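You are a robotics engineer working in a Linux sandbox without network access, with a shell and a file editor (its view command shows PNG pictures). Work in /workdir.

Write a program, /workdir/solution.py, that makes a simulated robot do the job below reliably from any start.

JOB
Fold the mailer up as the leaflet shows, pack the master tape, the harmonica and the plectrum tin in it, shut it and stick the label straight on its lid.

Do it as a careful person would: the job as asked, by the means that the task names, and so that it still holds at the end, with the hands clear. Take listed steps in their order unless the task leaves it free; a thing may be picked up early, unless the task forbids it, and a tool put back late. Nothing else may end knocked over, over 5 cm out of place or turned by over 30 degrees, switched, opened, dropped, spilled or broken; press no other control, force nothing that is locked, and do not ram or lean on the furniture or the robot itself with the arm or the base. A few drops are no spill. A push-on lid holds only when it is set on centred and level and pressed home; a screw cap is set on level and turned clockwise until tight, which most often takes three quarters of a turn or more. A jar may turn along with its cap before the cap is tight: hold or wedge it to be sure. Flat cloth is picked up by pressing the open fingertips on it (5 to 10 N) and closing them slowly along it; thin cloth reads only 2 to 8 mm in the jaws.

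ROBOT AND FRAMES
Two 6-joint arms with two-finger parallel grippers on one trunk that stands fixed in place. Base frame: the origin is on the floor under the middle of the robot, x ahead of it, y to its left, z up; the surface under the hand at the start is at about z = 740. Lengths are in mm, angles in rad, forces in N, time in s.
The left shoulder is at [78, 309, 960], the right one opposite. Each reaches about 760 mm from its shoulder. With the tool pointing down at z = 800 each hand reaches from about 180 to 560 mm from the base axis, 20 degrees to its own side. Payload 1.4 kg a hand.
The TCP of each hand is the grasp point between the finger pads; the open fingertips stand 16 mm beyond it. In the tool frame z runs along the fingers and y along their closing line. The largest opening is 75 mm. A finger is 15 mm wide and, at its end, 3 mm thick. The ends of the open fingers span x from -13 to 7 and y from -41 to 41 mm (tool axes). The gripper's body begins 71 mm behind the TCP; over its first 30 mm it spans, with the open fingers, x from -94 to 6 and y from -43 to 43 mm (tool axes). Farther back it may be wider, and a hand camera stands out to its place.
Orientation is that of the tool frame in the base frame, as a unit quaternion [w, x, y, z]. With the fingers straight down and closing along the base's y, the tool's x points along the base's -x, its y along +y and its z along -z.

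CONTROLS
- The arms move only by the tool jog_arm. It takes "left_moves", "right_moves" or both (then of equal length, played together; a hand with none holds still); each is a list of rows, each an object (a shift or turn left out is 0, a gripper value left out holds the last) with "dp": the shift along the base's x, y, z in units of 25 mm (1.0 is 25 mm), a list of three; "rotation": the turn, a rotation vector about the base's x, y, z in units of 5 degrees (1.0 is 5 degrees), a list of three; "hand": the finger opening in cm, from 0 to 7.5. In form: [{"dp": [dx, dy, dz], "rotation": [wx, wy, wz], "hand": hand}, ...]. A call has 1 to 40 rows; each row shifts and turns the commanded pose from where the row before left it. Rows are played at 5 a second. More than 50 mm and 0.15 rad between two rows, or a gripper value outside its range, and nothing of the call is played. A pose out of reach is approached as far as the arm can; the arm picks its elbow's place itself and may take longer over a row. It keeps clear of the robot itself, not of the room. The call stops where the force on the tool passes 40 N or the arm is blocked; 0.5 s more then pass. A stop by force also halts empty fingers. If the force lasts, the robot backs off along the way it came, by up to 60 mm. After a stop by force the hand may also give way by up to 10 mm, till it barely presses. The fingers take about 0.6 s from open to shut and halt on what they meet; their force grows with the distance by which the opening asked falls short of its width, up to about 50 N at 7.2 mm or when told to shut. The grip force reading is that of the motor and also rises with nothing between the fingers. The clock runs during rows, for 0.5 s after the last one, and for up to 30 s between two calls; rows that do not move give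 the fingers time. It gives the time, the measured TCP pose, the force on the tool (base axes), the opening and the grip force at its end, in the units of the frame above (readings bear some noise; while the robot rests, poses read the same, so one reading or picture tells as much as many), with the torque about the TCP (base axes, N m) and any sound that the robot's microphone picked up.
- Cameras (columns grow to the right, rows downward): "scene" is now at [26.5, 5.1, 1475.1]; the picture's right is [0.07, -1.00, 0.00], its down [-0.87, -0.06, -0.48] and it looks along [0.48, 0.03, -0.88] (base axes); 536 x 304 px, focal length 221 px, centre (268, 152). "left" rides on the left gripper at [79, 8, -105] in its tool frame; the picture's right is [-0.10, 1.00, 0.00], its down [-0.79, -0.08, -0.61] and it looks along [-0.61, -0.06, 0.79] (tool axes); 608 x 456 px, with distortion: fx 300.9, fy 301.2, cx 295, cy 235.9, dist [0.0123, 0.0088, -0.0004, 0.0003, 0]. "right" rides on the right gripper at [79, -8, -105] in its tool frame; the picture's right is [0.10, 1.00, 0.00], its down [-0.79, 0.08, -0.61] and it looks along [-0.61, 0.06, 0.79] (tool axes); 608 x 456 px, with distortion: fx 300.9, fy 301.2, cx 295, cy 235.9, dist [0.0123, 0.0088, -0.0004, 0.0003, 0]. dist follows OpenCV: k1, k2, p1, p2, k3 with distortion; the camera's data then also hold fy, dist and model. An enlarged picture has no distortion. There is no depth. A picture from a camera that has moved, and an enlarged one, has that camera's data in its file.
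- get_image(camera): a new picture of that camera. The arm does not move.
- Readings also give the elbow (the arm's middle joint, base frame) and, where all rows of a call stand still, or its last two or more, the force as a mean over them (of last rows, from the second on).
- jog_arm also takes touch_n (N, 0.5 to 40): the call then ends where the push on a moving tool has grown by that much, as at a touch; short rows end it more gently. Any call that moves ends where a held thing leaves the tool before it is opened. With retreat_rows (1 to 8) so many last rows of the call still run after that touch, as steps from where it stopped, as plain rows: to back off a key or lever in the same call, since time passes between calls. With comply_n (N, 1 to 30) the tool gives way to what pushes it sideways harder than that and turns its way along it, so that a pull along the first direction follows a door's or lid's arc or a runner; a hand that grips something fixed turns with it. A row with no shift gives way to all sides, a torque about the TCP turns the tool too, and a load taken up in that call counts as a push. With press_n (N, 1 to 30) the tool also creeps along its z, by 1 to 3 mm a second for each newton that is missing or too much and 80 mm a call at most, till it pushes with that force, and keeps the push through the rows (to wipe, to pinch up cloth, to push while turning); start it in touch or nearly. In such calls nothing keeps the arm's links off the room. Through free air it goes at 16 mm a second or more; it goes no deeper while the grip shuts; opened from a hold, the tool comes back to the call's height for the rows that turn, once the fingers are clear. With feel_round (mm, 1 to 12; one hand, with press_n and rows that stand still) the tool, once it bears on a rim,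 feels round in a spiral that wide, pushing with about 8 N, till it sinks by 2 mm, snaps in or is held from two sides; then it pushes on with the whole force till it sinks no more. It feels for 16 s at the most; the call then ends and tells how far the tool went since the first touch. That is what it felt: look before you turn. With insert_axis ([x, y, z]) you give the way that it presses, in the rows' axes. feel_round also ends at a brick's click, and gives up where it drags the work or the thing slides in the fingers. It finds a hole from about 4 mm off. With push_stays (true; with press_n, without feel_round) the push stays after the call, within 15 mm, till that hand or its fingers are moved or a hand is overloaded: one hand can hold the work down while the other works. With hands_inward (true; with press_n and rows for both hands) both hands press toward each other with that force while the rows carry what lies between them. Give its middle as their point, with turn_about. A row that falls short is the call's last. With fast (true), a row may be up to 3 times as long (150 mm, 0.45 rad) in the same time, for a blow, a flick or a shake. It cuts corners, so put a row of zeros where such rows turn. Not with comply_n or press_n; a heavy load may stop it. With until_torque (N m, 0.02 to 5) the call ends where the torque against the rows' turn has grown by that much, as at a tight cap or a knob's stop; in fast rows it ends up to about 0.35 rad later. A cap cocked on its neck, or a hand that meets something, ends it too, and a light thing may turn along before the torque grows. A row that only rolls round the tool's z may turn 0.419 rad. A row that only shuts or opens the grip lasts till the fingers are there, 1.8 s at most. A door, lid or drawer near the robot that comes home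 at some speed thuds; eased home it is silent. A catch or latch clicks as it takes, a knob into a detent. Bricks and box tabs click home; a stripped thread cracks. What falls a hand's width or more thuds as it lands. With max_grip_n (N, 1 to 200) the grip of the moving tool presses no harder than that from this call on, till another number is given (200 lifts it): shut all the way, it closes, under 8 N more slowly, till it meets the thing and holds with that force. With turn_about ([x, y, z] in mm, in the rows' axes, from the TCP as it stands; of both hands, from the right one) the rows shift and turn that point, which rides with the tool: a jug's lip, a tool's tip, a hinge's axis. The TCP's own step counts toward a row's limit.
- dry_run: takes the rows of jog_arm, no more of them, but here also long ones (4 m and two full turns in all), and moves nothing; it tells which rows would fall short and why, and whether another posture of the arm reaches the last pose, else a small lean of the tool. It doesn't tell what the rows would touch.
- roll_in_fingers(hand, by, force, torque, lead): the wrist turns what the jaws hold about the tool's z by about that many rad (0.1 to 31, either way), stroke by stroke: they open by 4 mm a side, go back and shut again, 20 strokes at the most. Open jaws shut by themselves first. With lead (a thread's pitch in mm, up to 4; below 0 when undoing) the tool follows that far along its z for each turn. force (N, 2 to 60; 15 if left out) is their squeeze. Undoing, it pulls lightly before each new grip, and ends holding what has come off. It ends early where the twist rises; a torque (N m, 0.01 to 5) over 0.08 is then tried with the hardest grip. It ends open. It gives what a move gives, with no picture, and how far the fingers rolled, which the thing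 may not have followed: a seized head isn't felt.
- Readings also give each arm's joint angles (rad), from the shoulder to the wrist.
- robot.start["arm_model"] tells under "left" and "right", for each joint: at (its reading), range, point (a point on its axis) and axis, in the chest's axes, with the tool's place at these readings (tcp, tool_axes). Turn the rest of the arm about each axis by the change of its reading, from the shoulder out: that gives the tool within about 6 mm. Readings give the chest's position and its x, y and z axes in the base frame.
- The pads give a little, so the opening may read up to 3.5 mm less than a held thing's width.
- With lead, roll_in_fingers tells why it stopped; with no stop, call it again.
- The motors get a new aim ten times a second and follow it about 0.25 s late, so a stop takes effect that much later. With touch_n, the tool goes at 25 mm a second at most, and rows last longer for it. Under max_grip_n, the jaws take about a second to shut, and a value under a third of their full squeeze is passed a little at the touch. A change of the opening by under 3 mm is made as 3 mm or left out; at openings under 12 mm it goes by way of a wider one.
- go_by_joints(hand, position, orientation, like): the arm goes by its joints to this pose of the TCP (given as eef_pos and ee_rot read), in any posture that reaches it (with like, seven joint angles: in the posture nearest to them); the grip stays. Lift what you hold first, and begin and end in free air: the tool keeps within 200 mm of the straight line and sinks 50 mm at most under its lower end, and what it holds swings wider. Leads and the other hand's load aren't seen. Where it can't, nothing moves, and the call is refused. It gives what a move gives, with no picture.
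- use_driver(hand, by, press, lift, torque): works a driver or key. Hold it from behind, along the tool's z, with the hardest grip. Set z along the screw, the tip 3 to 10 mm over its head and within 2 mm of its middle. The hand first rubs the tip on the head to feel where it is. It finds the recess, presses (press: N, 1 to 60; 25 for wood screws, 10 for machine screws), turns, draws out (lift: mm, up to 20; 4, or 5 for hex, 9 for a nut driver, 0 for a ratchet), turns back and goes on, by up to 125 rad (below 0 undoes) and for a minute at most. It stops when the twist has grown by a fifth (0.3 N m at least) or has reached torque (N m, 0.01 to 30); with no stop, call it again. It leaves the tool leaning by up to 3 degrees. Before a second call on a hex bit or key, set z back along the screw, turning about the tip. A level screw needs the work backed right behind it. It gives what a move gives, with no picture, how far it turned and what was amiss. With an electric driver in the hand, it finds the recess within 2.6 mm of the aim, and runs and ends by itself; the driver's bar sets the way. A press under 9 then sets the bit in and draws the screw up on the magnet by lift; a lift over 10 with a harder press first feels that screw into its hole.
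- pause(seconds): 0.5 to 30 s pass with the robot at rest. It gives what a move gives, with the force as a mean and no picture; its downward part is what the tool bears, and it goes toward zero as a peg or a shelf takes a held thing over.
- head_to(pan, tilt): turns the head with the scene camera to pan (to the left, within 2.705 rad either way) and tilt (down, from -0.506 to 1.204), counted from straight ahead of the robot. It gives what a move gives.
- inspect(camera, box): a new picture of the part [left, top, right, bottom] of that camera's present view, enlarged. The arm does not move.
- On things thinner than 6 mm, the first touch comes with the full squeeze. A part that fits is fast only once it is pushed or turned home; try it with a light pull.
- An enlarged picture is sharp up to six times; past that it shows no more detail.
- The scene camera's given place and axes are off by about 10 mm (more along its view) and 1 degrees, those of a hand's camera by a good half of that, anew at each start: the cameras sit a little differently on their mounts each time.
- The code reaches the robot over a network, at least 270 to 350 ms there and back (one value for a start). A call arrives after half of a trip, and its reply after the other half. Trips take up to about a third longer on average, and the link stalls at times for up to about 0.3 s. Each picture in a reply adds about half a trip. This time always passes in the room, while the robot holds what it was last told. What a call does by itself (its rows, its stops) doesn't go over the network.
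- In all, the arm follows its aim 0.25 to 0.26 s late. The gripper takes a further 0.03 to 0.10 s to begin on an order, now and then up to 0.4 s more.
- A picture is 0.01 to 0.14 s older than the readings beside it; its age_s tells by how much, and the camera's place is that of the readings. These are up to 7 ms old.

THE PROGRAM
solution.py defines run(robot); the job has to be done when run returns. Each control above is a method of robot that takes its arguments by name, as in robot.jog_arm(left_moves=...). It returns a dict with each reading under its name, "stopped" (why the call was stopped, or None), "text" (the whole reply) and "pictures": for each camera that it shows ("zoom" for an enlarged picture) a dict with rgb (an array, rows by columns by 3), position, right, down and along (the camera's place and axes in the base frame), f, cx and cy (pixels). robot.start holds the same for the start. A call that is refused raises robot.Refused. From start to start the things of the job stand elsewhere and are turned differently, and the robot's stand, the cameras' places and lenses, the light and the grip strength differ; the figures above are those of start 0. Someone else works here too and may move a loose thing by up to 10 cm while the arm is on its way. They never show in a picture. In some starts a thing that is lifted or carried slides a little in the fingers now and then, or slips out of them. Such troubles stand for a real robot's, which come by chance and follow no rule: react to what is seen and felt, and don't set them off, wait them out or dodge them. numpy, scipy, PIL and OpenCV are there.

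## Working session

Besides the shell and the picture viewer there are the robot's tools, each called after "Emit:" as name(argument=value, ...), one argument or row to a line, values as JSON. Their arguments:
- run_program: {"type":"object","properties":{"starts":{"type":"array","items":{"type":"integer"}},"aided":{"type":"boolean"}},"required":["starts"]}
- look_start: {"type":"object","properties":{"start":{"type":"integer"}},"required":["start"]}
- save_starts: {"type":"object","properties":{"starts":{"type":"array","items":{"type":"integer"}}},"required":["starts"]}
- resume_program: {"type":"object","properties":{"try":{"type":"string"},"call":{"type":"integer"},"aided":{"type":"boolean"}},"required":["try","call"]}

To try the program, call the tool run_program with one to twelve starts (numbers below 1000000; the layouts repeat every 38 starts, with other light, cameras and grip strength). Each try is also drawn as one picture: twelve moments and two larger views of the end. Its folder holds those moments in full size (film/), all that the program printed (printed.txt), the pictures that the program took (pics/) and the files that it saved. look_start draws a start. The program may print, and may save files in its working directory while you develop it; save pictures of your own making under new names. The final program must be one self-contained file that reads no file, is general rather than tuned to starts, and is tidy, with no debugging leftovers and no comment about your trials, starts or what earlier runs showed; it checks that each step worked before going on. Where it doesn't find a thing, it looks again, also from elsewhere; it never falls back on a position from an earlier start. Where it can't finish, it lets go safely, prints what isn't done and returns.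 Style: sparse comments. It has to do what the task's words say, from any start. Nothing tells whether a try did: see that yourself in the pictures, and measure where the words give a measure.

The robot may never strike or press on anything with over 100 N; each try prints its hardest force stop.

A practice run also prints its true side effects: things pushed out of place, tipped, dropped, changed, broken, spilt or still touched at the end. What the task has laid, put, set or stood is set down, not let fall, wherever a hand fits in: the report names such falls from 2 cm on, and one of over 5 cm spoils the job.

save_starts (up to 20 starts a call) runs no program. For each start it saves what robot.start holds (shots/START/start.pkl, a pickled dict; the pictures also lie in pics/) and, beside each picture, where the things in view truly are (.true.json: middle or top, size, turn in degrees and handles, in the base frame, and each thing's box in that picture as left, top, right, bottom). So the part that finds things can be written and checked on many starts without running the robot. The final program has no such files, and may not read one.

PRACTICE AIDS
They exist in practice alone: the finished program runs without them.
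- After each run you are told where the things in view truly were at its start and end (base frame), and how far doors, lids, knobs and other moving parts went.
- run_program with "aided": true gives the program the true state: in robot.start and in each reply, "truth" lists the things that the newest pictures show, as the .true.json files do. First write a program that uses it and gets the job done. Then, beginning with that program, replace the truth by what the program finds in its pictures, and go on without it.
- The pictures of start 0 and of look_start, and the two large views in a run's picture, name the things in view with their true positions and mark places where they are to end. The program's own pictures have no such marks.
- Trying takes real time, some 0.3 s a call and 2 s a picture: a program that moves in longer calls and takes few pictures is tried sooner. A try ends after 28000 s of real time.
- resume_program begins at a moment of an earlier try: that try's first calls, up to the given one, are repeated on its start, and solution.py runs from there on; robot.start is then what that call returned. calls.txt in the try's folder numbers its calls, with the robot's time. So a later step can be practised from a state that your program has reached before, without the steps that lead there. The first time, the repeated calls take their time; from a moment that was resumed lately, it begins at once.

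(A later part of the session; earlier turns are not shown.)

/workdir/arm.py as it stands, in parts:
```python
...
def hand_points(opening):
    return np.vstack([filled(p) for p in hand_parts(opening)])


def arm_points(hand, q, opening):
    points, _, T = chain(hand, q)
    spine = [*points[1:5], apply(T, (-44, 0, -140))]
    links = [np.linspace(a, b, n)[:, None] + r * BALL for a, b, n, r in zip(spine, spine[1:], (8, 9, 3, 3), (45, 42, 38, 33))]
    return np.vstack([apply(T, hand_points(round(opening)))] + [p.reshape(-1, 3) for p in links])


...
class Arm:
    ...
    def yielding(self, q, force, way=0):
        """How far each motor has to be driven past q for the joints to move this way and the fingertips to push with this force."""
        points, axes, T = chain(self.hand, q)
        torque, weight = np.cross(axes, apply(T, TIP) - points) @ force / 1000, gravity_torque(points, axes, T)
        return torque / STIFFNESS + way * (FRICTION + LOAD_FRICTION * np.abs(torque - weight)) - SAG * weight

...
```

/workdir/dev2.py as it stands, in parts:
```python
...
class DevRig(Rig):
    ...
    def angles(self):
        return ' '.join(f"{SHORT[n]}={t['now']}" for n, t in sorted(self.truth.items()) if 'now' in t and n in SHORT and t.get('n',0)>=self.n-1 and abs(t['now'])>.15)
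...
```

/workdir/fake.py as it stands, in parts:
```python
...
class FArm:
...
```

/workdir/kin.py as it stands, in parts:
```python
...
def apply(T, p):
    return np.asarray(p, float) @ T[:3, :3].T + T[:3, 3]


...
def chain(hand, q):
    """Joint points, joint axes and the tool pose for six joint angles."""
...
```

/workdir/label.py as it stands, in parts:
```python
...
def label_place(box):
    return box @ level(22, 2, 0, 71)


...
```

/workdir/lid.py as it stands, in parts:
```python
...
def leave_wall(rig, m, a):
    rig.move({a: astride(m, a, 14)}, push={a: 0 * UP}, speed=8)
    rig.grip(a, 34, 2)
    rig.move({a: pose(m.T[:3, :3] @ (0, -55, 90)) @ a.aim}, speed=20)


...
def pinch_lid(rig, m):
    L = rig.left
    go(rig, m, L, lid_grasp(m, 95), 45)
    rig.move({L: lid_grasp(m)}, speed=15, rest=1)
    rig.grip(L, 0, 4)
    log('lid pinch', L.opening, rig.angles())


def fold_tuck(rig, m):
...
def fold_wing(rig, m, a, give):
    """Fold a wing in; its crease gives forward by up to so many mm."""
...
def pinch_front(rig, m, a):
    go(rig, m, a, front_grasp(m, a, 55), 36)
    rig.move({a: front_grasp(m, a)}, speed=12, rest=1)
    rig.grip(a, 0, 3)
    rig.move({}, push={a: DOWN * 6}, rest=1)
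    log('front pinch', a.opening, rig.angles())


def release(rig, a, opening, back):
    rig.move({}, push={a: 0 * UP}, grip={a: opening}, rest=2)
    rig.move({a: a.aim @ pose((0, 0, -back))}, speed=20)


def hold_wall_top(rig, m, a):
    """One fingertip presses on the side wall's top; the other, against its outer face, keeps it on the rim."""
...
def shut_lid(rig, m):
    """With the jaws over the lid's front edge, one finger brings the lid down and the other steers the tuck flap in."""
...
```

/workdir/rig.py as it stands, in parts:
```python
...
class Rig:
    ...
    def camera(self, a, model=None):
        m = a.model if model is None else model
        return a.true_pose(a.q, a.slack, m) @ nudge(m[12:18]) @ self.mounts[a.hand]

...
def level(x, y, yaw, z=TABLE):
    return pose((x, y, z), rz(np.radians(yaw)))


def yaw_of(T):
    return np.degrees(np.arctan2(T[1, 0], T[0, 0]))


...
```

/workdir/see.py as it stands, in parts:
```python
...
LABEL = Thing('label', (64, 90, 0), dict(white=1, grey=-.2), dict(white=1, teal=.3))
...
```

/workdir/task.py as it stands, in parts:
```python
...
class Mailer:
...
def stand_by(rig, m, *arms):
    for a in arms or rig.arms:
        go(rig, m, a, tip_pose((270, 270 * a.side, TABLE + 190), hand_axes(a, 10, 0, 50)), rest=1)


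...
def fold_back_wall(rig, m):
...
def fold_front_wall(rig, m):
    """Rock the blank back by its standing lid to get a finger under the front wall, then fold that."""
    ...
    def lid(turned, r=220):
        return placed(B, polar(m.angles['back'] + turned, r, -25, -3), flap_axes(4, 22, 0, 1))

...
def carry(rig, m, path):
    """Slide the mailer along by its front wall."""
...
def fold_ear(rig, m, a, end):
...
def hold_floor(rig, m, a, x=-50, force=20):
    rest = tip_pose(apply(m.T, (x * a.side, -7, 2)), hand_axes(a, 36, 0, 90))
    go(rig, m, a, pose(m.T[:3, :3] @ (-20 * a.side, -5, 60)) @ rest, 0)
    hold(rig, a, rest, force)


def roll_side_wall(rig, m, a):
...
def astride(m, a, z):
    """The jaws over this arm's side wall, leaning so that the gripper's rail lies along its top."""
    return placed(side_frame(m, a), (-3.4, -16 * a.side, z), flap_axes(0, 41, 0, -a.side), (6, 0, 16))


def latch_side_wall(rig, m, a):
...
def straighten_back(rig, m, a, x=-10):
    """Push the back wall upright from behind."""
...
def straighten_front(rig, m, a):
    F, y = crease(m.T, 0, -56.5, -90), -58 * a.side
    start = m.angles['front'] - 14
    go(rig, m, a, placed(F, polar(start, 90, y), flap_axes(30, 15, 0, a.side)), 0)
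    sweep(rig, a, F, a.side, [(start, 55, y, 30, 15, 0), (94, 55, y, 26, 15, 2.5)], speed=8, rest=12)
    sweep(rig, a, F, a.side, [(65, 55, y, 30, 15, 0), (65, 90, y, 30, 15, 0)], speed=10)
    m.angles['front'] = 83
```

View /workdir/view/a.png

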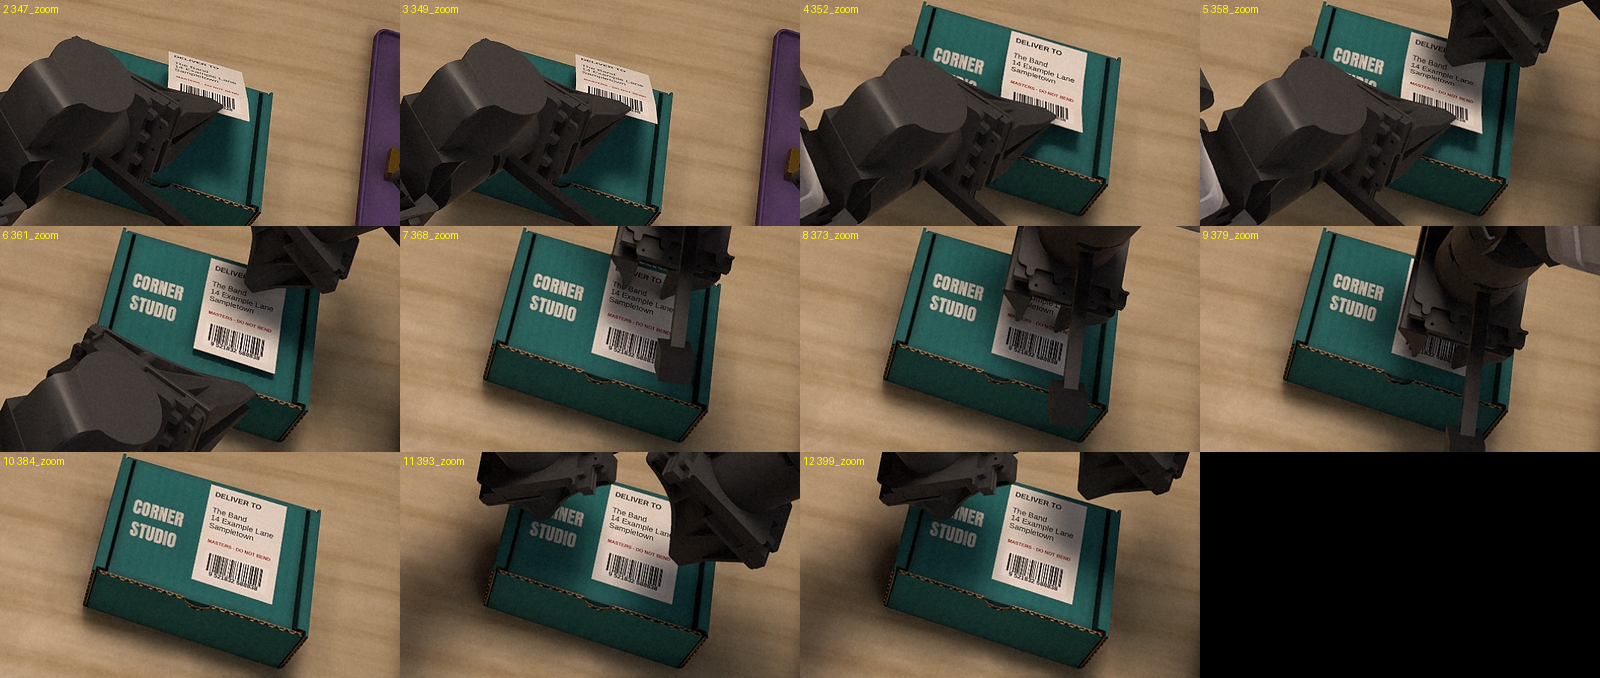

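```bash
cd /workdir
sed -i 's/return box @ level(22, 2, 0, 71)/return box @ level(21, -1, 0, 71)/' label.py
python3 - <<'E'
from dev2 import *
import task,glob
for f in sorted(glob.glob('runs/*/cp_*.pkl')):
    if f[5:8] in('022','036','037','039','040','052','054'):
        d,e=pickle.load(open(f,'rb')); m=e.get('m')
        if m: print(f,d['n'],round(d['reply']['time']),m.T[:2,3],round(yaw_of(m.T)),{k:round(v) for k,v in m.angles.items() if k in('back','front','fearR','bearR','fearL','bearL')})
E
for r in 022 036 037 039 040 052 054; do echo "== $r"; ls runs/${r}_start21 | tr '\n' ' '; sed -n '/def run/,$p' runs/${r}_start21/solution.py 2>/dev/null; done
```

```text
runs/022_start21/cp_flat.pkl 82 159 [408.7  51.2] 179 {}
runs/036_start21/cp_back.pkl 108 235 [408.2  50.6] 179 {'back': 83}
runs/037_start21/cp_ears.pkl 152 377 [430.6  -2.9] -91 {'back': 62, 'front': 78, 'fearR': 82, 'bearR': 82}
runs/037_start21/cp_side.pkl 177 439 [430.6  -2.9] -91 {'back': 83, 'front': 83, 'fearR': 90, 'bearR': 90}
runs/037_start21/cp_straight.pkl 159 403 [430.6  -2.9] -91 {'back': 83, 'front': 83, 'fearR': 82, 'bearR': 82}
runs/037_start21/cp_turned.pkl 141 335 [430.6  -2.9] -91 {'back': 70, 'front': 86}
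runs/039_start21/cp_earsL.pkl 198 495 [432.7 -93.5] -92 {'back': 87, 'front': 87, 'fearR': 90, 'bearR': 90, 'fearL': 82, 'bearL': 82}
runs/039_start21/cp_left.pkl 215 534 [432.7 -93.5] -92 {'back': 87, 'front': 87, 'fearR': 90, 'bearR': 90, 'fearL': 90, 'bearL': 90}
runs/039_start21/cp_right.pkl 189 463 [432.7 -93.5] -92 {'back': 87, 'front': 87, 'fearR': 90, 'bearR': 90}
runs/040_start21/cp_open.pkl 224 552 [435.5 -95.4] -93 {'back': 88, 'front': 88, 'fearR': 90, 'bearR': 90, 'fearL': 90, 'bearL': 90}
runs/040_start21/cp_wings.pkl 250 630 [435.5 -95.4] -93 {'back': 88, 'front': 88, 'fearR': 90, 'bearR': 90, 'fearL': 90, 'bearL': 90}
runs/052_start21/cp_wings.pkl 252 641 [ 429.1 -100.1] -94 {'back': 88, 'front': 88, 'fearR': 90, 'bearR': 90, 'fearL': 90, 'bearL': 90}
runs/054_start21/cp_shut.pkl 280 700 [ 429.1 -100.1] -94 {'back': 88, 'front': 88, 'fearR': 90, 'bearR': 90, 'fearL': 90, 'bearL': 90}
== 022
calls.txt cp_flat.pkl film film.png log.txt pics printed.txt rec.pkl solution.py views.pkl def run(robot):
    g,box=begin(robot); L,R=g.arms; m=Mailer(box)
    try:
        c=np.array([0,55,0.])
        def go(goal,**k):
            B=m.T
            def turned(t):
                p=apply(B,c)*(1-t)+apply(goal,c)*t
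                return level(*p[:2],yaw_of(B)+t*wrap(yaw_of(goal)-yaw_of(B)))@pose(-c)
            drag(g,m,[turned(t) for t in np.linspace(0,1,9)[1:]],{L:(-105,-88),R:(105,190)},**k)
            g.look('scene'); t=g.truth['mailer']; log(k,goal[:2,3],yaw_of(goal),'truth',t['centre'],t['yaw'],t['n'],g.n)
            m.T=level(*t['centre'][:2],t['yaw'])
        go(level(400,55,180))
        go(level(390,0,-110),force=4)
        go(level(400,55,180),force=10,mu=.6)
        go(level(430,20,180),force=6,mu=.5)
        go(level(400,55,180),force=6,mu=.5)
        stand_by(g); locate(g,m,slop=(20,20,8))
        log('truth',g.truth['mailer'])
        g.checkpoint('flat',m=m)
    finally: g.dump()
== 036
calls.txt cp_back.pkl film film.png log.txt pics printed.txt rec.pkl solution.py views.pkl def run(robot):
    g,e=DevRig.restore(robot,'022','flat'); L,R=g.arms; m=e['m']
    try:
        g.look('scene',(230,120,330,200))
        fold_back_wall(g,m)
        stand_by(g,m); assert locate(g,m,{'back':20,'lid':8})>.4
        g.checkpoint('back',m=m); fold_front_wall(g,m)
        stand_by(g,m); assert locate(g,m,{'back':5,'lid':5,'front':20})>.4
        log(g.angles())
        go(g,m,L,park_pose(L))
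        x,y=m.T[:2,3]; w=yaw_of(m.T)%360
        carry(g,m,[level(x+(425-x)*t,y-y*t,w+(270-w)*t) for t in np.linspace(0,1,7)[1:]])
        stand_by(g,m); assert locate(g,m,{'back':5,'lid':5,'front':5})>.4
        g.checkpoint('turned',m=m)
        hold_floor(g,m,L); log(g.angles())
        fold_ear(g,m,R,-1); fold_ear(g,m,R,1)
        m.angles['back']-=8; m.angles['front']-=8
        g.checkpoint('ears',m=m)
        straighten_back(g,m,R); straighten_front(g,m,R); log(g.angles())
        g.checkpoint('straight',m=m)
        roll_side_wall(g,m,R)
        g.move({},grip={R:25},rest=4); g.zoom(m.points(['floor','front','back'])); log(g.angles())
        g.checkpoint('side',m=m)
    finally: g.dump()
== 037
calls.txt cp_ears.pkl cp_side.pkl cp_straight.pkl cp_turned.pkl film film.png log.txt pics printed.txt rec.pkl solution.py views.pkl def run(robot):
    g,e=DevRig.restore(robot,'036','back'); L,R=g.arms; m=e['m']
    try:
        fold_front_wall(g,m)
        stand_by(g,m); assert locate(g,m,{'back':5,'lid':5,'front':20})>.4
        log(g.angles())
        go(g,m,L,park_pose(L))
        x,y=m.T[:2,3]; w=yaw_of(m.T)%360
        carry(g,m,[level(x+(425-x)*t,y-y*t,w+(270-w)*t) for t in np.linspace(0,1,7)[1:]])
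        stand_by(g,m); assert locate(g,m,{'back':5,'lid':5,'front':5})>.4
        g.checkpoint('turned',m=m)
        hold_floor(g,m,L); log(g.angles())
        fold_ear(g,m,R,-1); fold_ear(g,m,R,1)
        m.angles['back']-=8; m.angles['front']-=8
        g.checkpoint('ears',m=m)
        straighten_back(g,m,R); straighten_front(g,m,R); log(g.angles())
        g.checkpoint('straight',m=m)
        roll_side_wall(g,m,R)
        g.move({},grip={R:25},rest=4); g.zoom(m.points(['floor','front','back'])); log(g.angles())
        g.checkpoint('side',m=m)
    finally: g.dump()
== 039
calls.txt cp_earsL.pkl cp_left.pkl cp_right.pkl film film.png log.txt pics printed.txt rec.pkl solution.py views.pkl def run(robot):
    g,e=DevRig.restore(robot,'037','side'); L,R=g.arms; m=e['m']
    try:
        latch_side_wall(g,m,R)
        let_go(g,L,pose(m.T[:3,:3]@(-20,-5,60))@L.aim)
        stand_by(g,m,L)
        shift_by_wall(g,m,R,pose((0,-90,0))@m.T); g.show(R); log(g.angles())
        log(locate(g,m,cameras=('scene',)), g.truth['mailer'])
        g.checkpoint('right',m=m)
        fold_ear(g,m,L,-1); fold_ear(g,m,L,1)
        g.zoom(m.points())
        g.checkpoint('earsL',m=m)
        roll_side_wall(g,m,L); g.zoom(m.points())
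        latch_side_wall(g,m,L); g.zoom(m.points())
        g.checkpoint('left',m=m)
    finally: g.dump()
== 040
calls.txt cp_open.pkl cp_wings.pkl film film.png log.txt pics printed.txt rec.pkl solution.py views.pkl def run(robot):
    g,e=DevRig.restore(robot,'039','left'); L,R=g.arms; m=e['m']
    try:
        leave_wall(g,m,L); leave_wall(g,m,R); stand_by(g,m)
        m.angles.update(front=88,back=88)
        log(locate(g,m,dict(lid=8),cameras=('scene',)), g.truth['mailer'],g.angles())
        g.checkpoint('open',m=m)
        pinch_lid(g,m); g.zoom(m.points())
        fold_tuck(g,m,165); g.zoom(m.points())
        fold_wing(g,m,R); g.zoom(m.points())
        pinch_front(g,m,R); release(g,L,45,95); g.zoom(m.points())
        fold_wing(g,m,L); g.zoom(m.points())
        g.checkpoint('wings',m=m)
    finally: g.dump()
== 052
calls.txt cp_wings.pkl film film.png log.txt pics printed.txt rec.pkl solution.py views.pkl def run(robot):
    g,e=DevRig.restore(robot,'040','open'); L,R=g.arms; m=e['m']
    try:
        pinch_lid(g,m)
        fold_tuck(g,m)
        fold_wing(g,m,R,0)
        pinch_front(g,m,R); release(g,L,45,95)
        fold_wing(g,m,L,13); release(g,R,36,55); stand_by(g,m)
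        log(locate(g,m,dict(lid=8,tuck=8),cameras=('scene',)), g.truth['mailer'],g.angles())
        g.checkpoint('wings',m=m)
        hold_wall_top(g,m,R); shut_lid(g,m); let_go(g,R,raised(R.aim,50)); stand_by(g,m); g.zoom(m.points()); log(g.angles())
        g.checkpoint('shut',m=m)
    except Failed as e: log(e)
    finally: g.dump()
== 054
calls.txt cp_shut.pkl film film.png log.txt pics printed.txt rec.pkl solution.py views.pkl def run(robot):
    g,e=DevRig.restore(robot,'052','wings'); L,R=g.arms; m=e['m']
    try:
        hold_wall_top(g,m,R); shut_lid(g,m); let_go(g,R,raised(R.aim,50)); stand_by(g,m); g.zoom(m.points()); log(g.angles())
        g.checkpoint('shut',m=m)
    except Failed as e: log(e)
    finally: g.dump()
```

```bash
cd /workdir; cat > foot.py <<'E'
from fake import *
import task, lid, label
from label import *
lid.log=label.log=task.log=lambda *a:0
import rig as _r; _r.log=lambda *a:0
class Rec(Fake):
    quiet=True
    def __init__(s,m):
        super().__init__(m); s.clicks=0; s.P=[]; s.zoom=s.look=s.show=s.watch=lambda *a,**k:0
    def travel(s,a,T,obs,opening=None,**k):
        if opening is not None: a.opening=opening
        a.aim=T; s.P.append({b.hand:(b.aim,b.opening,b.push) for b in s.arms})
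    def lead(s,a,steps,**k):
        for T,p in steps: s.move({a:T},push={a:p})
    def move(s,goals,speed=30,spin=7,grip=None,push=None,rest=0,**o):
        grip,push=grip or {},push or {}
        goals={a:[g] if isinstance(g,np.ndarray) else list(g) for a,g in goals.items()}
        for a in(*grip,*push): goals.setdefault(a,[a.aim])
        for i in range(max(map(len,goals.values()))):
            for a,g in goals.items():
                a.aim=g[min(i,len(g)-1)]; F=np.reshape(push.get(a,a.push),(-1,3)); a.push=F[min(i,len(F)-1)]
                if a in grip: a.opening=grip[a][i] if np.ndim(grip[a]) else grip[a]
            s.P.append({b.hand:(b.aim,b.opening,b.push) for b in s.arms})
FULL={k+s:90 for k in ('outer','top','inner','fear','bear') for s in 'LR'}
def stage(name,T):
    m=Mailer(T); g=Rec(m); L,R=g.arms
    if name=='back': fold_back_wall(g,m)
    if name=='front': m.angles=dict(back=83); fold_front_wall(g,m)
    if name=='carry': m.angles=dict(back=70,front=86); carry(g,m,[T])
    if name=='right':
        m.angles=dict(back=70,front=86); hold_floor(g,m,L); fold_ear(g,m,R,-1); fold_ear(g,m,R,1); m.angles.update(back=62,front=78)
        straighten_back(g,m,R); straighten_front(g,m,R); roll_side_wall(g,m,R); latch_side_wall(g,m,R)
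    if name=='left':
        m.angles=dict(back=87,front=87,**{k:v for k,v in FULL.items() if k[-1]=='R'}); R.aim=astride(m,R,8)
        fold_ear(g,m,L,-1); fold_ear(g,m,L,1); roll_side_wall(g,m,L); latch_side_wall(g,m,L); leave_wall(g,m,L); leave_wall(g,m,R)
    if name=='lid':
        m.angles=dict(back=88,front=88,**FULL); pinch_lid(g,m); fold_tuck(g,m); fold_wing(g,m,R,0); pinch_front(g,m,R); release(g,L,45,95); fold_wing(g,m,L,13); release(g,R,36,55); stand_by(g,m)
        hold_wall_top(g,m,R); shut_lid(g,m)
    return g.P
def quality(P):
    mg,body,hands=99,99,99
    for p in P:
        pts=[]
        for h,(T,o,F) in p.items():
            a=FArm(h); q,k=ik(h,T); u=q+a.yielding(q,F); mg=min(mg,np.degrees(k),np.degrees(np.minimum(u-Q_LOW,Q_HIGH-u).min()))
            body=min(body,(apply(chain(h,u)[2],hand_points(round(o)))[:,::2]-(150,855)).max(1).min()); pts.append(arm_points(h,q,o))
        hands=min(hands,cKDTree(pts[0]).query(pts[1],distance_upper_bound=99)[0].min())
    return mg,body,hands
NOM=dict(back=(408,51,179),front=(408,51,179),right=(430,-3,-91),left=(433,-93,-92),lid=(433,-93,-92))
if __name__=='__main__':
    for n,(x,y,w) in [*NOM.items(),('carry',(408,51,179)),('carry',(430,-3,-91))]:
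        print(n,(x,y,w),np.round(quality(stage(n,level(x,y,w)))))
        for k,ds in enumerate(((-80,-40,40,80),(-140,-70,70,140),(-30,-15,15,30))):
            print('    ','xyw'[k],*[f"{d:+d}:{tuple(int(v) for v in quality(stage(n,level(*(np.array((x,y,w))+np.eye(3)[k]*d)))))}" for d in ds])
E
time python3 foot.py
```

```text
back (408, 51, 179) [17. 95. 41.]
     x -80:(16, 13, 40) -40:(17, 54, 40) +40:(17, 99, 40) +80:(7, 99, 40)
     y -140:(9, 91, 40) -70:(14, 92, 40) +70:(20, 96, 40) +140:(20, 98, 40)
     w -30:(-44, -41, 38) -15:(12, 8, 39) +15:(2, 99, 39) +30:(-32, 99, 37)
front (408, 51, 179) [12. 50. 30.]
     x -80:(15, -25, 30) -40:(14, 12, 30) +40:(5, 87, 30) +80:(-6, 99, 30)
     y -140:(20, 45, 30) -70:(19, 47, 30) +70:(-6, 51, 30) +140:(-27, 54, 4)
     w -30:(-14, 48, 21) -15:(4, 48, 21) +15:(14, 53, 37) +30:(14, 59, 40)
right (430, -3, -91) [15. 65. 26.]
     x -80:(15, -14, 25) -40:(15, 25, 25) +40:(14, 99, 25) +80:(-3, 99, 25)
     y -140:(3, 65, 25) -70:(11, 65, 25) +70:(20, 65, 25) +140:(20, 65, 25)
     w -30:(-6, -37, 26) -15:(13, 0, 26) +15:(-11, 88, 31) +30:(-66, 99, 32)
left (433, -93, -92) [18. 74. 60.]
     x -80:(20, 1, 60) -40:(26, 42, 60) +40:(4, 99, 60) +80:(-12, 99, 60)
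     y -140:(-3, 73, 60) -70:(13, 73, 60) +70:(19, 73, 60) +140:(18, 73, 60)
     w -30:(-44, 54, 60) -15:(-10, 56, 60) +15:(20, 15, 60) +30:(6, -27, 60)Traceback (most recent call last):
  File "/workdir/foot.py", line 52, in <module>
    print(n,(x,y,w),np.round(quality(stage(n,level(x,y,w)))))
                                     ~~~~~^^^^^^^^^^^^^^^^
  File "/workdir/foot.py", line 38, in stage
    hold_wall_top(g,m,R); shut_lid(g,m)
                          ~~~~~~~~^^^^^
  File "/workdir/lid.py", line 125, in shut_lid
    log(apply(L.at, TIP) - apply(L.aim, TIP), rig.angles(), rig.truth['mailer front wall']['centre'])
                                                            ^^^^^^^^^
AttributeError: 'Rec' object has no attribute 'truth'

real	0m3.935s
user	0m4.047s
sys	0m0.076s
```

```bash
cd /workdir && ls && wc -l kin.py model.py arm.py rig.py geo.py see.py task.py lid.py pack.py label.py foot.py dev2.py
```

```text
__pycache__
an1.pkl
an1.py
an10.py
an11.py
an12.py
an2.py
an3.py
an4.py
an5.py
an6.py
an7.py
an8.py
an9.py
arm.py
c1.py
c2.py
check.py
dev.py
dev2.py
draw.py
fake.py
foot.py
geo.py
kin.py
label.py
layouts.py
lg.sh
lid.py
model.py
mont.py
opt.py
pack.py
pics
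recs.py
rect.py
rig.py
runs
see.py
shots
solution.py
start0
start21.py
t1.py
t2.py
t3.py
t4.py
t5.py
t6.py
task.py
tv.py
view
   95 kin.py
  215 model.py
  152 arm.py
  341 rig.py
   27 geo.py
   70 see.py
  280 task.py
  128 lid.py
   60 pack.py
   67 label.py
   54 foot.py
   59 dev2.py
 1548 total
```

```bash
cd /workdir && cat kin.py model.py
```

```text
import numpy as np
from scipy.spatial.transform import Rotation as Rot

SIDE = {'left': 1, 'right': -1}
Q_LOW = np.array([-2.583, -1.536, 0.035, -1.536, 0.035, -2.059])
Q_HIGH = np.array([3.019, 2.059, 3.054, 1.536, 3.107, 2.059])


def unit(v):
    v = np.asarray(v, float)
    return v / np.linalg.norm(v)


def rot(axis, deg):
    return Rot.from_rotvec(unit(axis) * np.radians(deg)).as_matrix()


def rx(a):
    c, s = np.cos(a), np.sin(a)
    return np.array([[1, 0, 0], [0, c, -s], [0, s, c]])


def ry(a):
    c, s = np.cos(a), np.sin(a)
    return np.array([[c, 0, s], [0, 1, 0], [-s, 0, c]])


def rz(a):
    c, s = np.cos(a), np.sin(a)
    return np.array([[c, -s, 0], [s, c, 0], [0, 0, 1]])


def pose(p, R=None):
    T = np.eye(4)
    T[:3, 3] = p
    if R is not None:
        T[:3, :3] = R
    return T


def apply(T, p):
    return np.asarray(p, float) @ T[:3, :3].T + T[:3, 3]


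def inv(T):
    return pose(-T[:3, :3].T @ T[:3, 3], T[:3, :3].T)


def rotvec(R):
    return Rot.from_matrix(R).as_rotvec()


def turn(v):
    return Rot.from_rotvec(v).as_matrix()


def tool_axes(z, x):
    z = unit(z)
    x = unit(np.asarray(x, float) - z * np.dot(x, z))
    return np.column_stack([x, np.cross(z, x), z])


def chain(hand, q):
    """Joint points, joint axes and the tool pose for six joint angles."""
    s = SIDE[hand]
    steps = [((60, 300 * s, 960), rz, -s * q[0], (0, 0, -s)),
             ((20, 0, 0), ry, q[1], (0, 1, 0)),
             ((0, 0, 264), ry, q[2] - np.pi / 2, (0, 1, 0)),
             ((245, 0, 60), ry, q[3] - np.pi / 2, (0, 1, 0)),
             ((0, 0, -74), rx, s * (q[4] - np.pi / 2), (s, 0, 0)),
             ((0, 0, -35.3), rz, s * q[5], (0, 0, s))]
    p, R, points, axes = np.zeros(3), np.eye(3), [], []
    for shift, f, angle, axis in steps:
        p = p + R @ shift
        R = R @ f(angle)
        points.append(p)
        axes.append(R @ axis)
    return np.array(points), np.array(axes), pose(p + R @ (-44, 0, -131), R @ np.diag([-1., 1, -1]))


def ik(hand, T):
    """Joint angles for a tool pose and the margin (rad) to the nearest limit."""
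    s = SIDE[hand]
    w = apply(T, (-44, 0, -166.3)) - (60, 300 * s, 960)
    heading = np.arctan2(w[1], w[0])
    M = rz(-heading) @ T[:3, :3] @ np.diag([-1., 1, -1])
    pitch, yaw, roll = np.arctan2(M[0, 2], M[2, 2]), -np.arcsin(np.clip(M[1, 2], -1, 1)), np.arctan2(M[1, 0], M[1, 1])
    a, b = np.hypot(w[0], w[1]) - 20 + 74 * np.sin(pitch), w[2] + 74 * np.cos(pitch)
    fore, d = np.hypot(245, 60), np.hypot(a, b)
    c = (d * d - 264 ** 2 - fore ** 2) / (2 * 264 * fore)
    bend = np.arccos(np.clip(c, -1, 1))
    q1 = np.arctan2(a, b) - np.arctan2(fore * np.sin(bend), 264 + fore * np.cos(bend))
    q2 = bend + np.arctan2(60, 245)
    q = np.array([-s * heading, q1, q2, pitch + np.pi - q1 - q2, np.pi / 2 + s * yaw, s * roll])
    return q, min((q - Q_LOW).min(), (Q_HIGH - q).min(), bend if c < 1 else 1 - c)
import cv2
from functools import cached_property, lru_cache
from scipy.ndimage import map_coordinates
from kin import *


def mirrored(points, sx=1, sy=1):
    return [(x * sx, y * sy) for x, y in points]


def both_sides(half):
    return half + mirrored(half[::-1], -1)


def both_ends(half):
    return half + mirrored(half[::-1], 1, -1)


def make_panels():
    """name: (parent, point on the crease, axis of the crease, outline); x to the right, y toward the lid."""
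    panels = {
        'floor': (None, None, None, both_sides([(83.3, -56.5), (83.3, 56.5)])),
        'front': ('floor', (0, -56.5), (-1, 0), both_sides([(80, -56.5), (80, -127.4), (11, -127.4), (9.5, -122), (5.5, -118)])),
        'back': ('floor', (0, 56.5), (1, 0), both_sides([(80, 56.5), (80, 127.2)])),
        'lid': ('back', (0, 127.2), (1, 0), both_sides([(72.3, 127.2), (72.3, 237.2)])),
        'tuck': ('lid', (0, 237.2), (1, 0), both_sides([(67, 237.2), (67, 278), (64.5, 288), (59, 295), (52, 299.5), (43, 301.3)]))}
    ear = [(80, 59.2), (127.5, 59.2), (131.7, 63.5), (131.7, 109.5), (106.5, 123.5), (80, 125.4)]
    wing = [(72.3, 129.5), (83, 130.5), (93, 134.5), (105, 143), (118, 157), (133.2, 175.5), (133.2, 208), (72.3, 229.5)]
    for s, n in ((-1, 'L'), (1, 'R')):
        for name, parent, x, outline in (
                ('outer', 'floor', 83.3, both_ends([(83.3, 56.5), (91, 57.9), (154.3, 57.9)])),
                ('top', 'outer' + n, 154.3, both_ends([(154.3, 53.7), (161.1, 53.6)])),
                ('inner', 'top' + n, 161.1, both_ends([(161.1, 53.6), (228.7, 50.8)])),
                ('fear', 'front', 80, mirrored(ear, 1, -1)), ('bear', 'back', 80, ear), ('wing', 'lid', 72.3, wing)):
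            panels[name + n] = (parent, (s * x, 0), (0, -s), mirrored(outline, s))
    return panels


PANELS = make_panels()
CARD = 1.0


def panel_poses(angles):
    out = {'floor': pose((0, 0, CARD))}
    for name, (parent, point, axis, _) in PANELS.items():
        if parent:
            a = np.radians(angles.get(name, 0))
            R = rx(a * axis[0]) if axis[0] else ry(a * axis[1])
            p = np.array([*point, 0.])
            out[name] = out[parent] @ pose(p - R @ p, R)
    return out


def make_samples(step=4):
    out = {}
    for name, (_, _, _, outline) in PANELS.items():
        a = np.array(outline, float)
        b = np.roll(a, -1, 0)
        way = np.sign(np.sum(a[:, 0] * b[:, 1] - a[:, 1] * b[:, 0]))
        rows = []
        for p, q in zip(a, b):
            n = int(np.linalg.norm(q - p) / step)
            d = unit(q - p)
            rows += [(*(p + (q - p) * (i + .5) / n), 0, *d * way, 0) for i in range(n)]
        out[name] = np.array(rows)
    return out


def make_cloud(outline, step=10):
    outline = np.array(outline, 'f4')
    lo, hi = outline.min(0), outline.max(0)
    xs, ys = (np.linspace(a, b, int((b - a) / step) + 2) for a, b in zip(lo, hi))
    return np.array([(x, y, 0) for x in xs for y in ys if cv2.pointPolygonTest(outline, (float(x), float(y)), True) > -3])


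SAMPLES = make_samples()
CLOUDS = {name: make_cloud(panel[3]) for name, panel in PANELS.items()}


TINTS = {'wood': (0, 0), 'grey': (-.34, -.06), 'teal': (-.95, .26), 'green': (-.9, .72), 'purple': (-.55, -.42), 'maroon': (-.05, -.5),
         'red': (1, -.62), 'yellow': (.75, .3), 'brown': (.62, -.05)}


class View:
    hidden = wood = None

    def __init__(self, pic):
        self.rgb = pic['rgb']
        self.T = pose(pic['position'], np.column_stack([pic['right'], pic['down'], pic['along']]))
        self.T[:3, :3] = Rot.from_matrix(self.T[:3, :3]).as_matrix()
        self.f = np.array([pic['f'], pic.get('fy', pic['f'])])
        self.c = np.array([pic['cx'], pic['cy']]) - .5
        self.k = pic.get('dist', [0, 0, 0, 0, 0])
        self.size = self.rgb.shape[1::-1]
        smooth = cv2.GaussianBlur(self.rgb.astype('f4'), (0, 0), .8)
        r, g, b = np.moveaxis(smooth, -1, 0)
        self.smooth = smooth
        self.chroma = (g + b) / 2 - r
        self.teal = (self.chroma > .09 * (r + g + b) + 2) & (g - r > .09 * (r + g + b) + 2) & (b - r > .4 * (g - r))

    @cached_property
    def tint(self):
        r, g, b = np.moveaxis(np.log(self.smooth + 6), -1, 0)
        return np.stack([r - b, g - (r + b) / 2, (r + g + b) / 3], -1)

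    def wood_tint(self):
        r, g, b = np.moveaxis(self.smooth, -1, 0)
        return np.median(self.tint[(r > g) & (g > b) & (r < 1.5 * g) & (r > 1.2 * b) & (r > 70)], 0)

    @cached_property
    def colours(self):
        tint = self.tint - self.wood
        nearest = np.argmin([np.sum((tint[..., :2] - t) ** 2 * (1, 2.5), -1) for t in TINTS.values()], 0)
        return np.select([(tint[..., 2] < -1.05) & (nearest < 2), (tint[..., 2] > -.42) & (nearest == 1)], [len(TINTS), len(TINTS) + 1], nearest)

    def weighed(self, other=0., **weights):
        """A picture of weights, by the colour of each pixel; zero where an arm is in the way."""
        return np.array([weights.get(name, other) for name in (*TINTS, 'dark', 'white')], 'f4')[self.colours] * (self.hidden == 0)

    def project(self, points, T=None):
        c = apply(inv(self.T if T is None else T), points)
        xy = c[..., :2] / np.maximum(c[..., 2:], 10)
        r2 = np.minimum(np.sum(xy ** 2, -1, keepdims=True), 4)
        k1, k2, p1, p2 = self.k[:4]
        skew = 2 * xy * (xy @ (p2, p1))[..., None] + r2 * (p2, p1)
        return (xy * (1 + k1 * r2 + k2 * r2 ** 2) + skew) * self.f + self.c

    def rays(self, pixels):
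        xy = (np.asarray(pixels, float) - self.c) / self.f
        r2 = np.sum(xy ** 2, -1, keepdims=True)
        xy = xy / (1 + self.k[0] * r2 + self.k[1] * r2 ** 2)
        return np.concatenate([xy, np.ones_like(r2)], -1) @ self.T[:3, :3].T

    def on_level(self, pixels, z):
        d = self.rays(pixels)
        return self.T[:3, 3] + d * ((z - self.T[2, 3]) / d[..., 2:])

    def sample(self, image, pixels, order=1):
        return map_coordinates(image, [pixels[..., 1], pixels[..., 0]], order=order, mode='nearest')

    def inside(self, pixels, margin=2):
        return np.all((pixels > margin) & (pixels < np.array(self.size) - 1 - margin), -1)


def silhouette(view, box, angles, T=None):
    mask = np.zeros(view.size[::-1], np.uint8)
    for name, P in panel_poses(angles).items():
        outline = np.array([(x, y, 0) for x, y in PANELS[name][3]])
        uv = view.project(apply(box @ P, outline), T)
        cv2.fillPoly(mask, [np.round(uv * 8).astype(np.int32)], 1, shift=3)
    return mask


def find_edges(view, box, angles, reach, T=None, names=None):
    """Points of the model's outline, and where the teal ends beside each of them in the picture."""
    mask = silhouette(view, box, angles, T)
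    found = {}
    steps = np.arange(-reach - 3, reach + 3.1, .5)
    for name, P in panel_poses(angles).items():
        if names and name not in names:
            continue
        s = SAMPLES[name]
        uv = view.project(apply(box @ P, s[:, :3]), T)
        d = view.project(apply(box @ P, s[:, :3] + s[:, 3:]), T) - uv
        n = d[:, ::-1] * (1, -1) / (np.linalg.norm(d, axis=1, keepdims=True) + 1e-9)
        a, b = (view.sample(mask, uv + k * n, 0).astype(int) for k in (2.5, -2.5))
        n = n * (b - a)[:, None]
        ok = (a != b) & view.inside(uv) & (view.sample(mask, uv + 6 * n, 0) == 0)
        if not ok.any():
            continue
        line = uv[ok, None] + steps[:, None] * n[ok, None]
        chroma, teal = view.sample(view.chroma, line), view.sample(view.teal.astype('f4'), line) > .5
        fall = (chroma[:, 4:-8] - chroma[:, 8:-4])
        good = teal[:, :-12] & ~teal[:, 12:] & view.inside(line[:, 12:]) & view.inside(line[:, :-12])
        if view.hidden is not None:
            good &= view.sample(view.hidden, line[:, 12:], 0) == 0
        i = np.argmax(fall * good / (1 + (steps[6:-6] / reach) ** 2), 1).clip(1, fall.shape[1] - 2)
        j = np.arange(len(i))
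        lo, mid, hi = fall[j, i - 1], fall[j, i], fall[j, i + 1]
        shift = steps[6:-6][i] + .25 * np.clip((lo - hi) / np.minimum(lo - 2 * mid + hi, -1e-3), -2, 2)
        keep = good[j, i] & (mid > 3)
        found[name] = (s[ok][keep, :3], n[ok][keep], (uv[ok] + shift[:, None] * n[ok])[keep], ok.sum())
    return found


def edge_errors(view, box, angles, edges, T=None):
    poses = panel_poses(angles)
    out = [np.sum((view.project(apply(box @ poses[name], p), T) - uv) * n, 1) for name, (p, n, uv, _) in edges.items()]
    return np.concatenate(out + [np.zeros(0)])


def fit(views, state, sigma, reaches=(16, 10, 6, 4, 3, 3), names=None):
    """Robust fit of parameters x; state(x) gives the box pose, its angles and the camera poses."""
    sigma = np.asarray(sigma, float)
    x = np.zeros(len(sigma))
    for reach in reaches:
        box, angles, cams = state(x * sigma)
        edges = [find_edges(v, box, angles, reach, T, names) for v, T in zip(views, cams)]

        def errors(y):
            box, angles, cams = state(y * sigma)
            return np.concatenate([edge_errors(v, box, angles, e, T) for v, e, T in zip(views, edges, cams)])
        for _ in range(3):
            e = errors(x)
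            J = np.column_stack([(errors(x + .01 * d) - e) * 100 for d in np.eye(len(x))])
            w = .1 / (1 + (e / (reach / 3)) ** 2) ** 2 * (3 / reach) ** 2
            H = J.T @ (J * w[:, None]) + np.eye(len(x))
            x = x - np.linalg.solve(H, J.T @ (w * e) + x)
    e = errors(x)
    total = sum(v[3] for d in edges for v in d.values())
    return x * sigma, np.linalg.inv(H) * np.outer(sigma, sigma), int(np.sum(np.abs(e) < 1.5)), total


def nudge(x):
    return pose(x[:3], turn(np.radians(x[3:6])))
```

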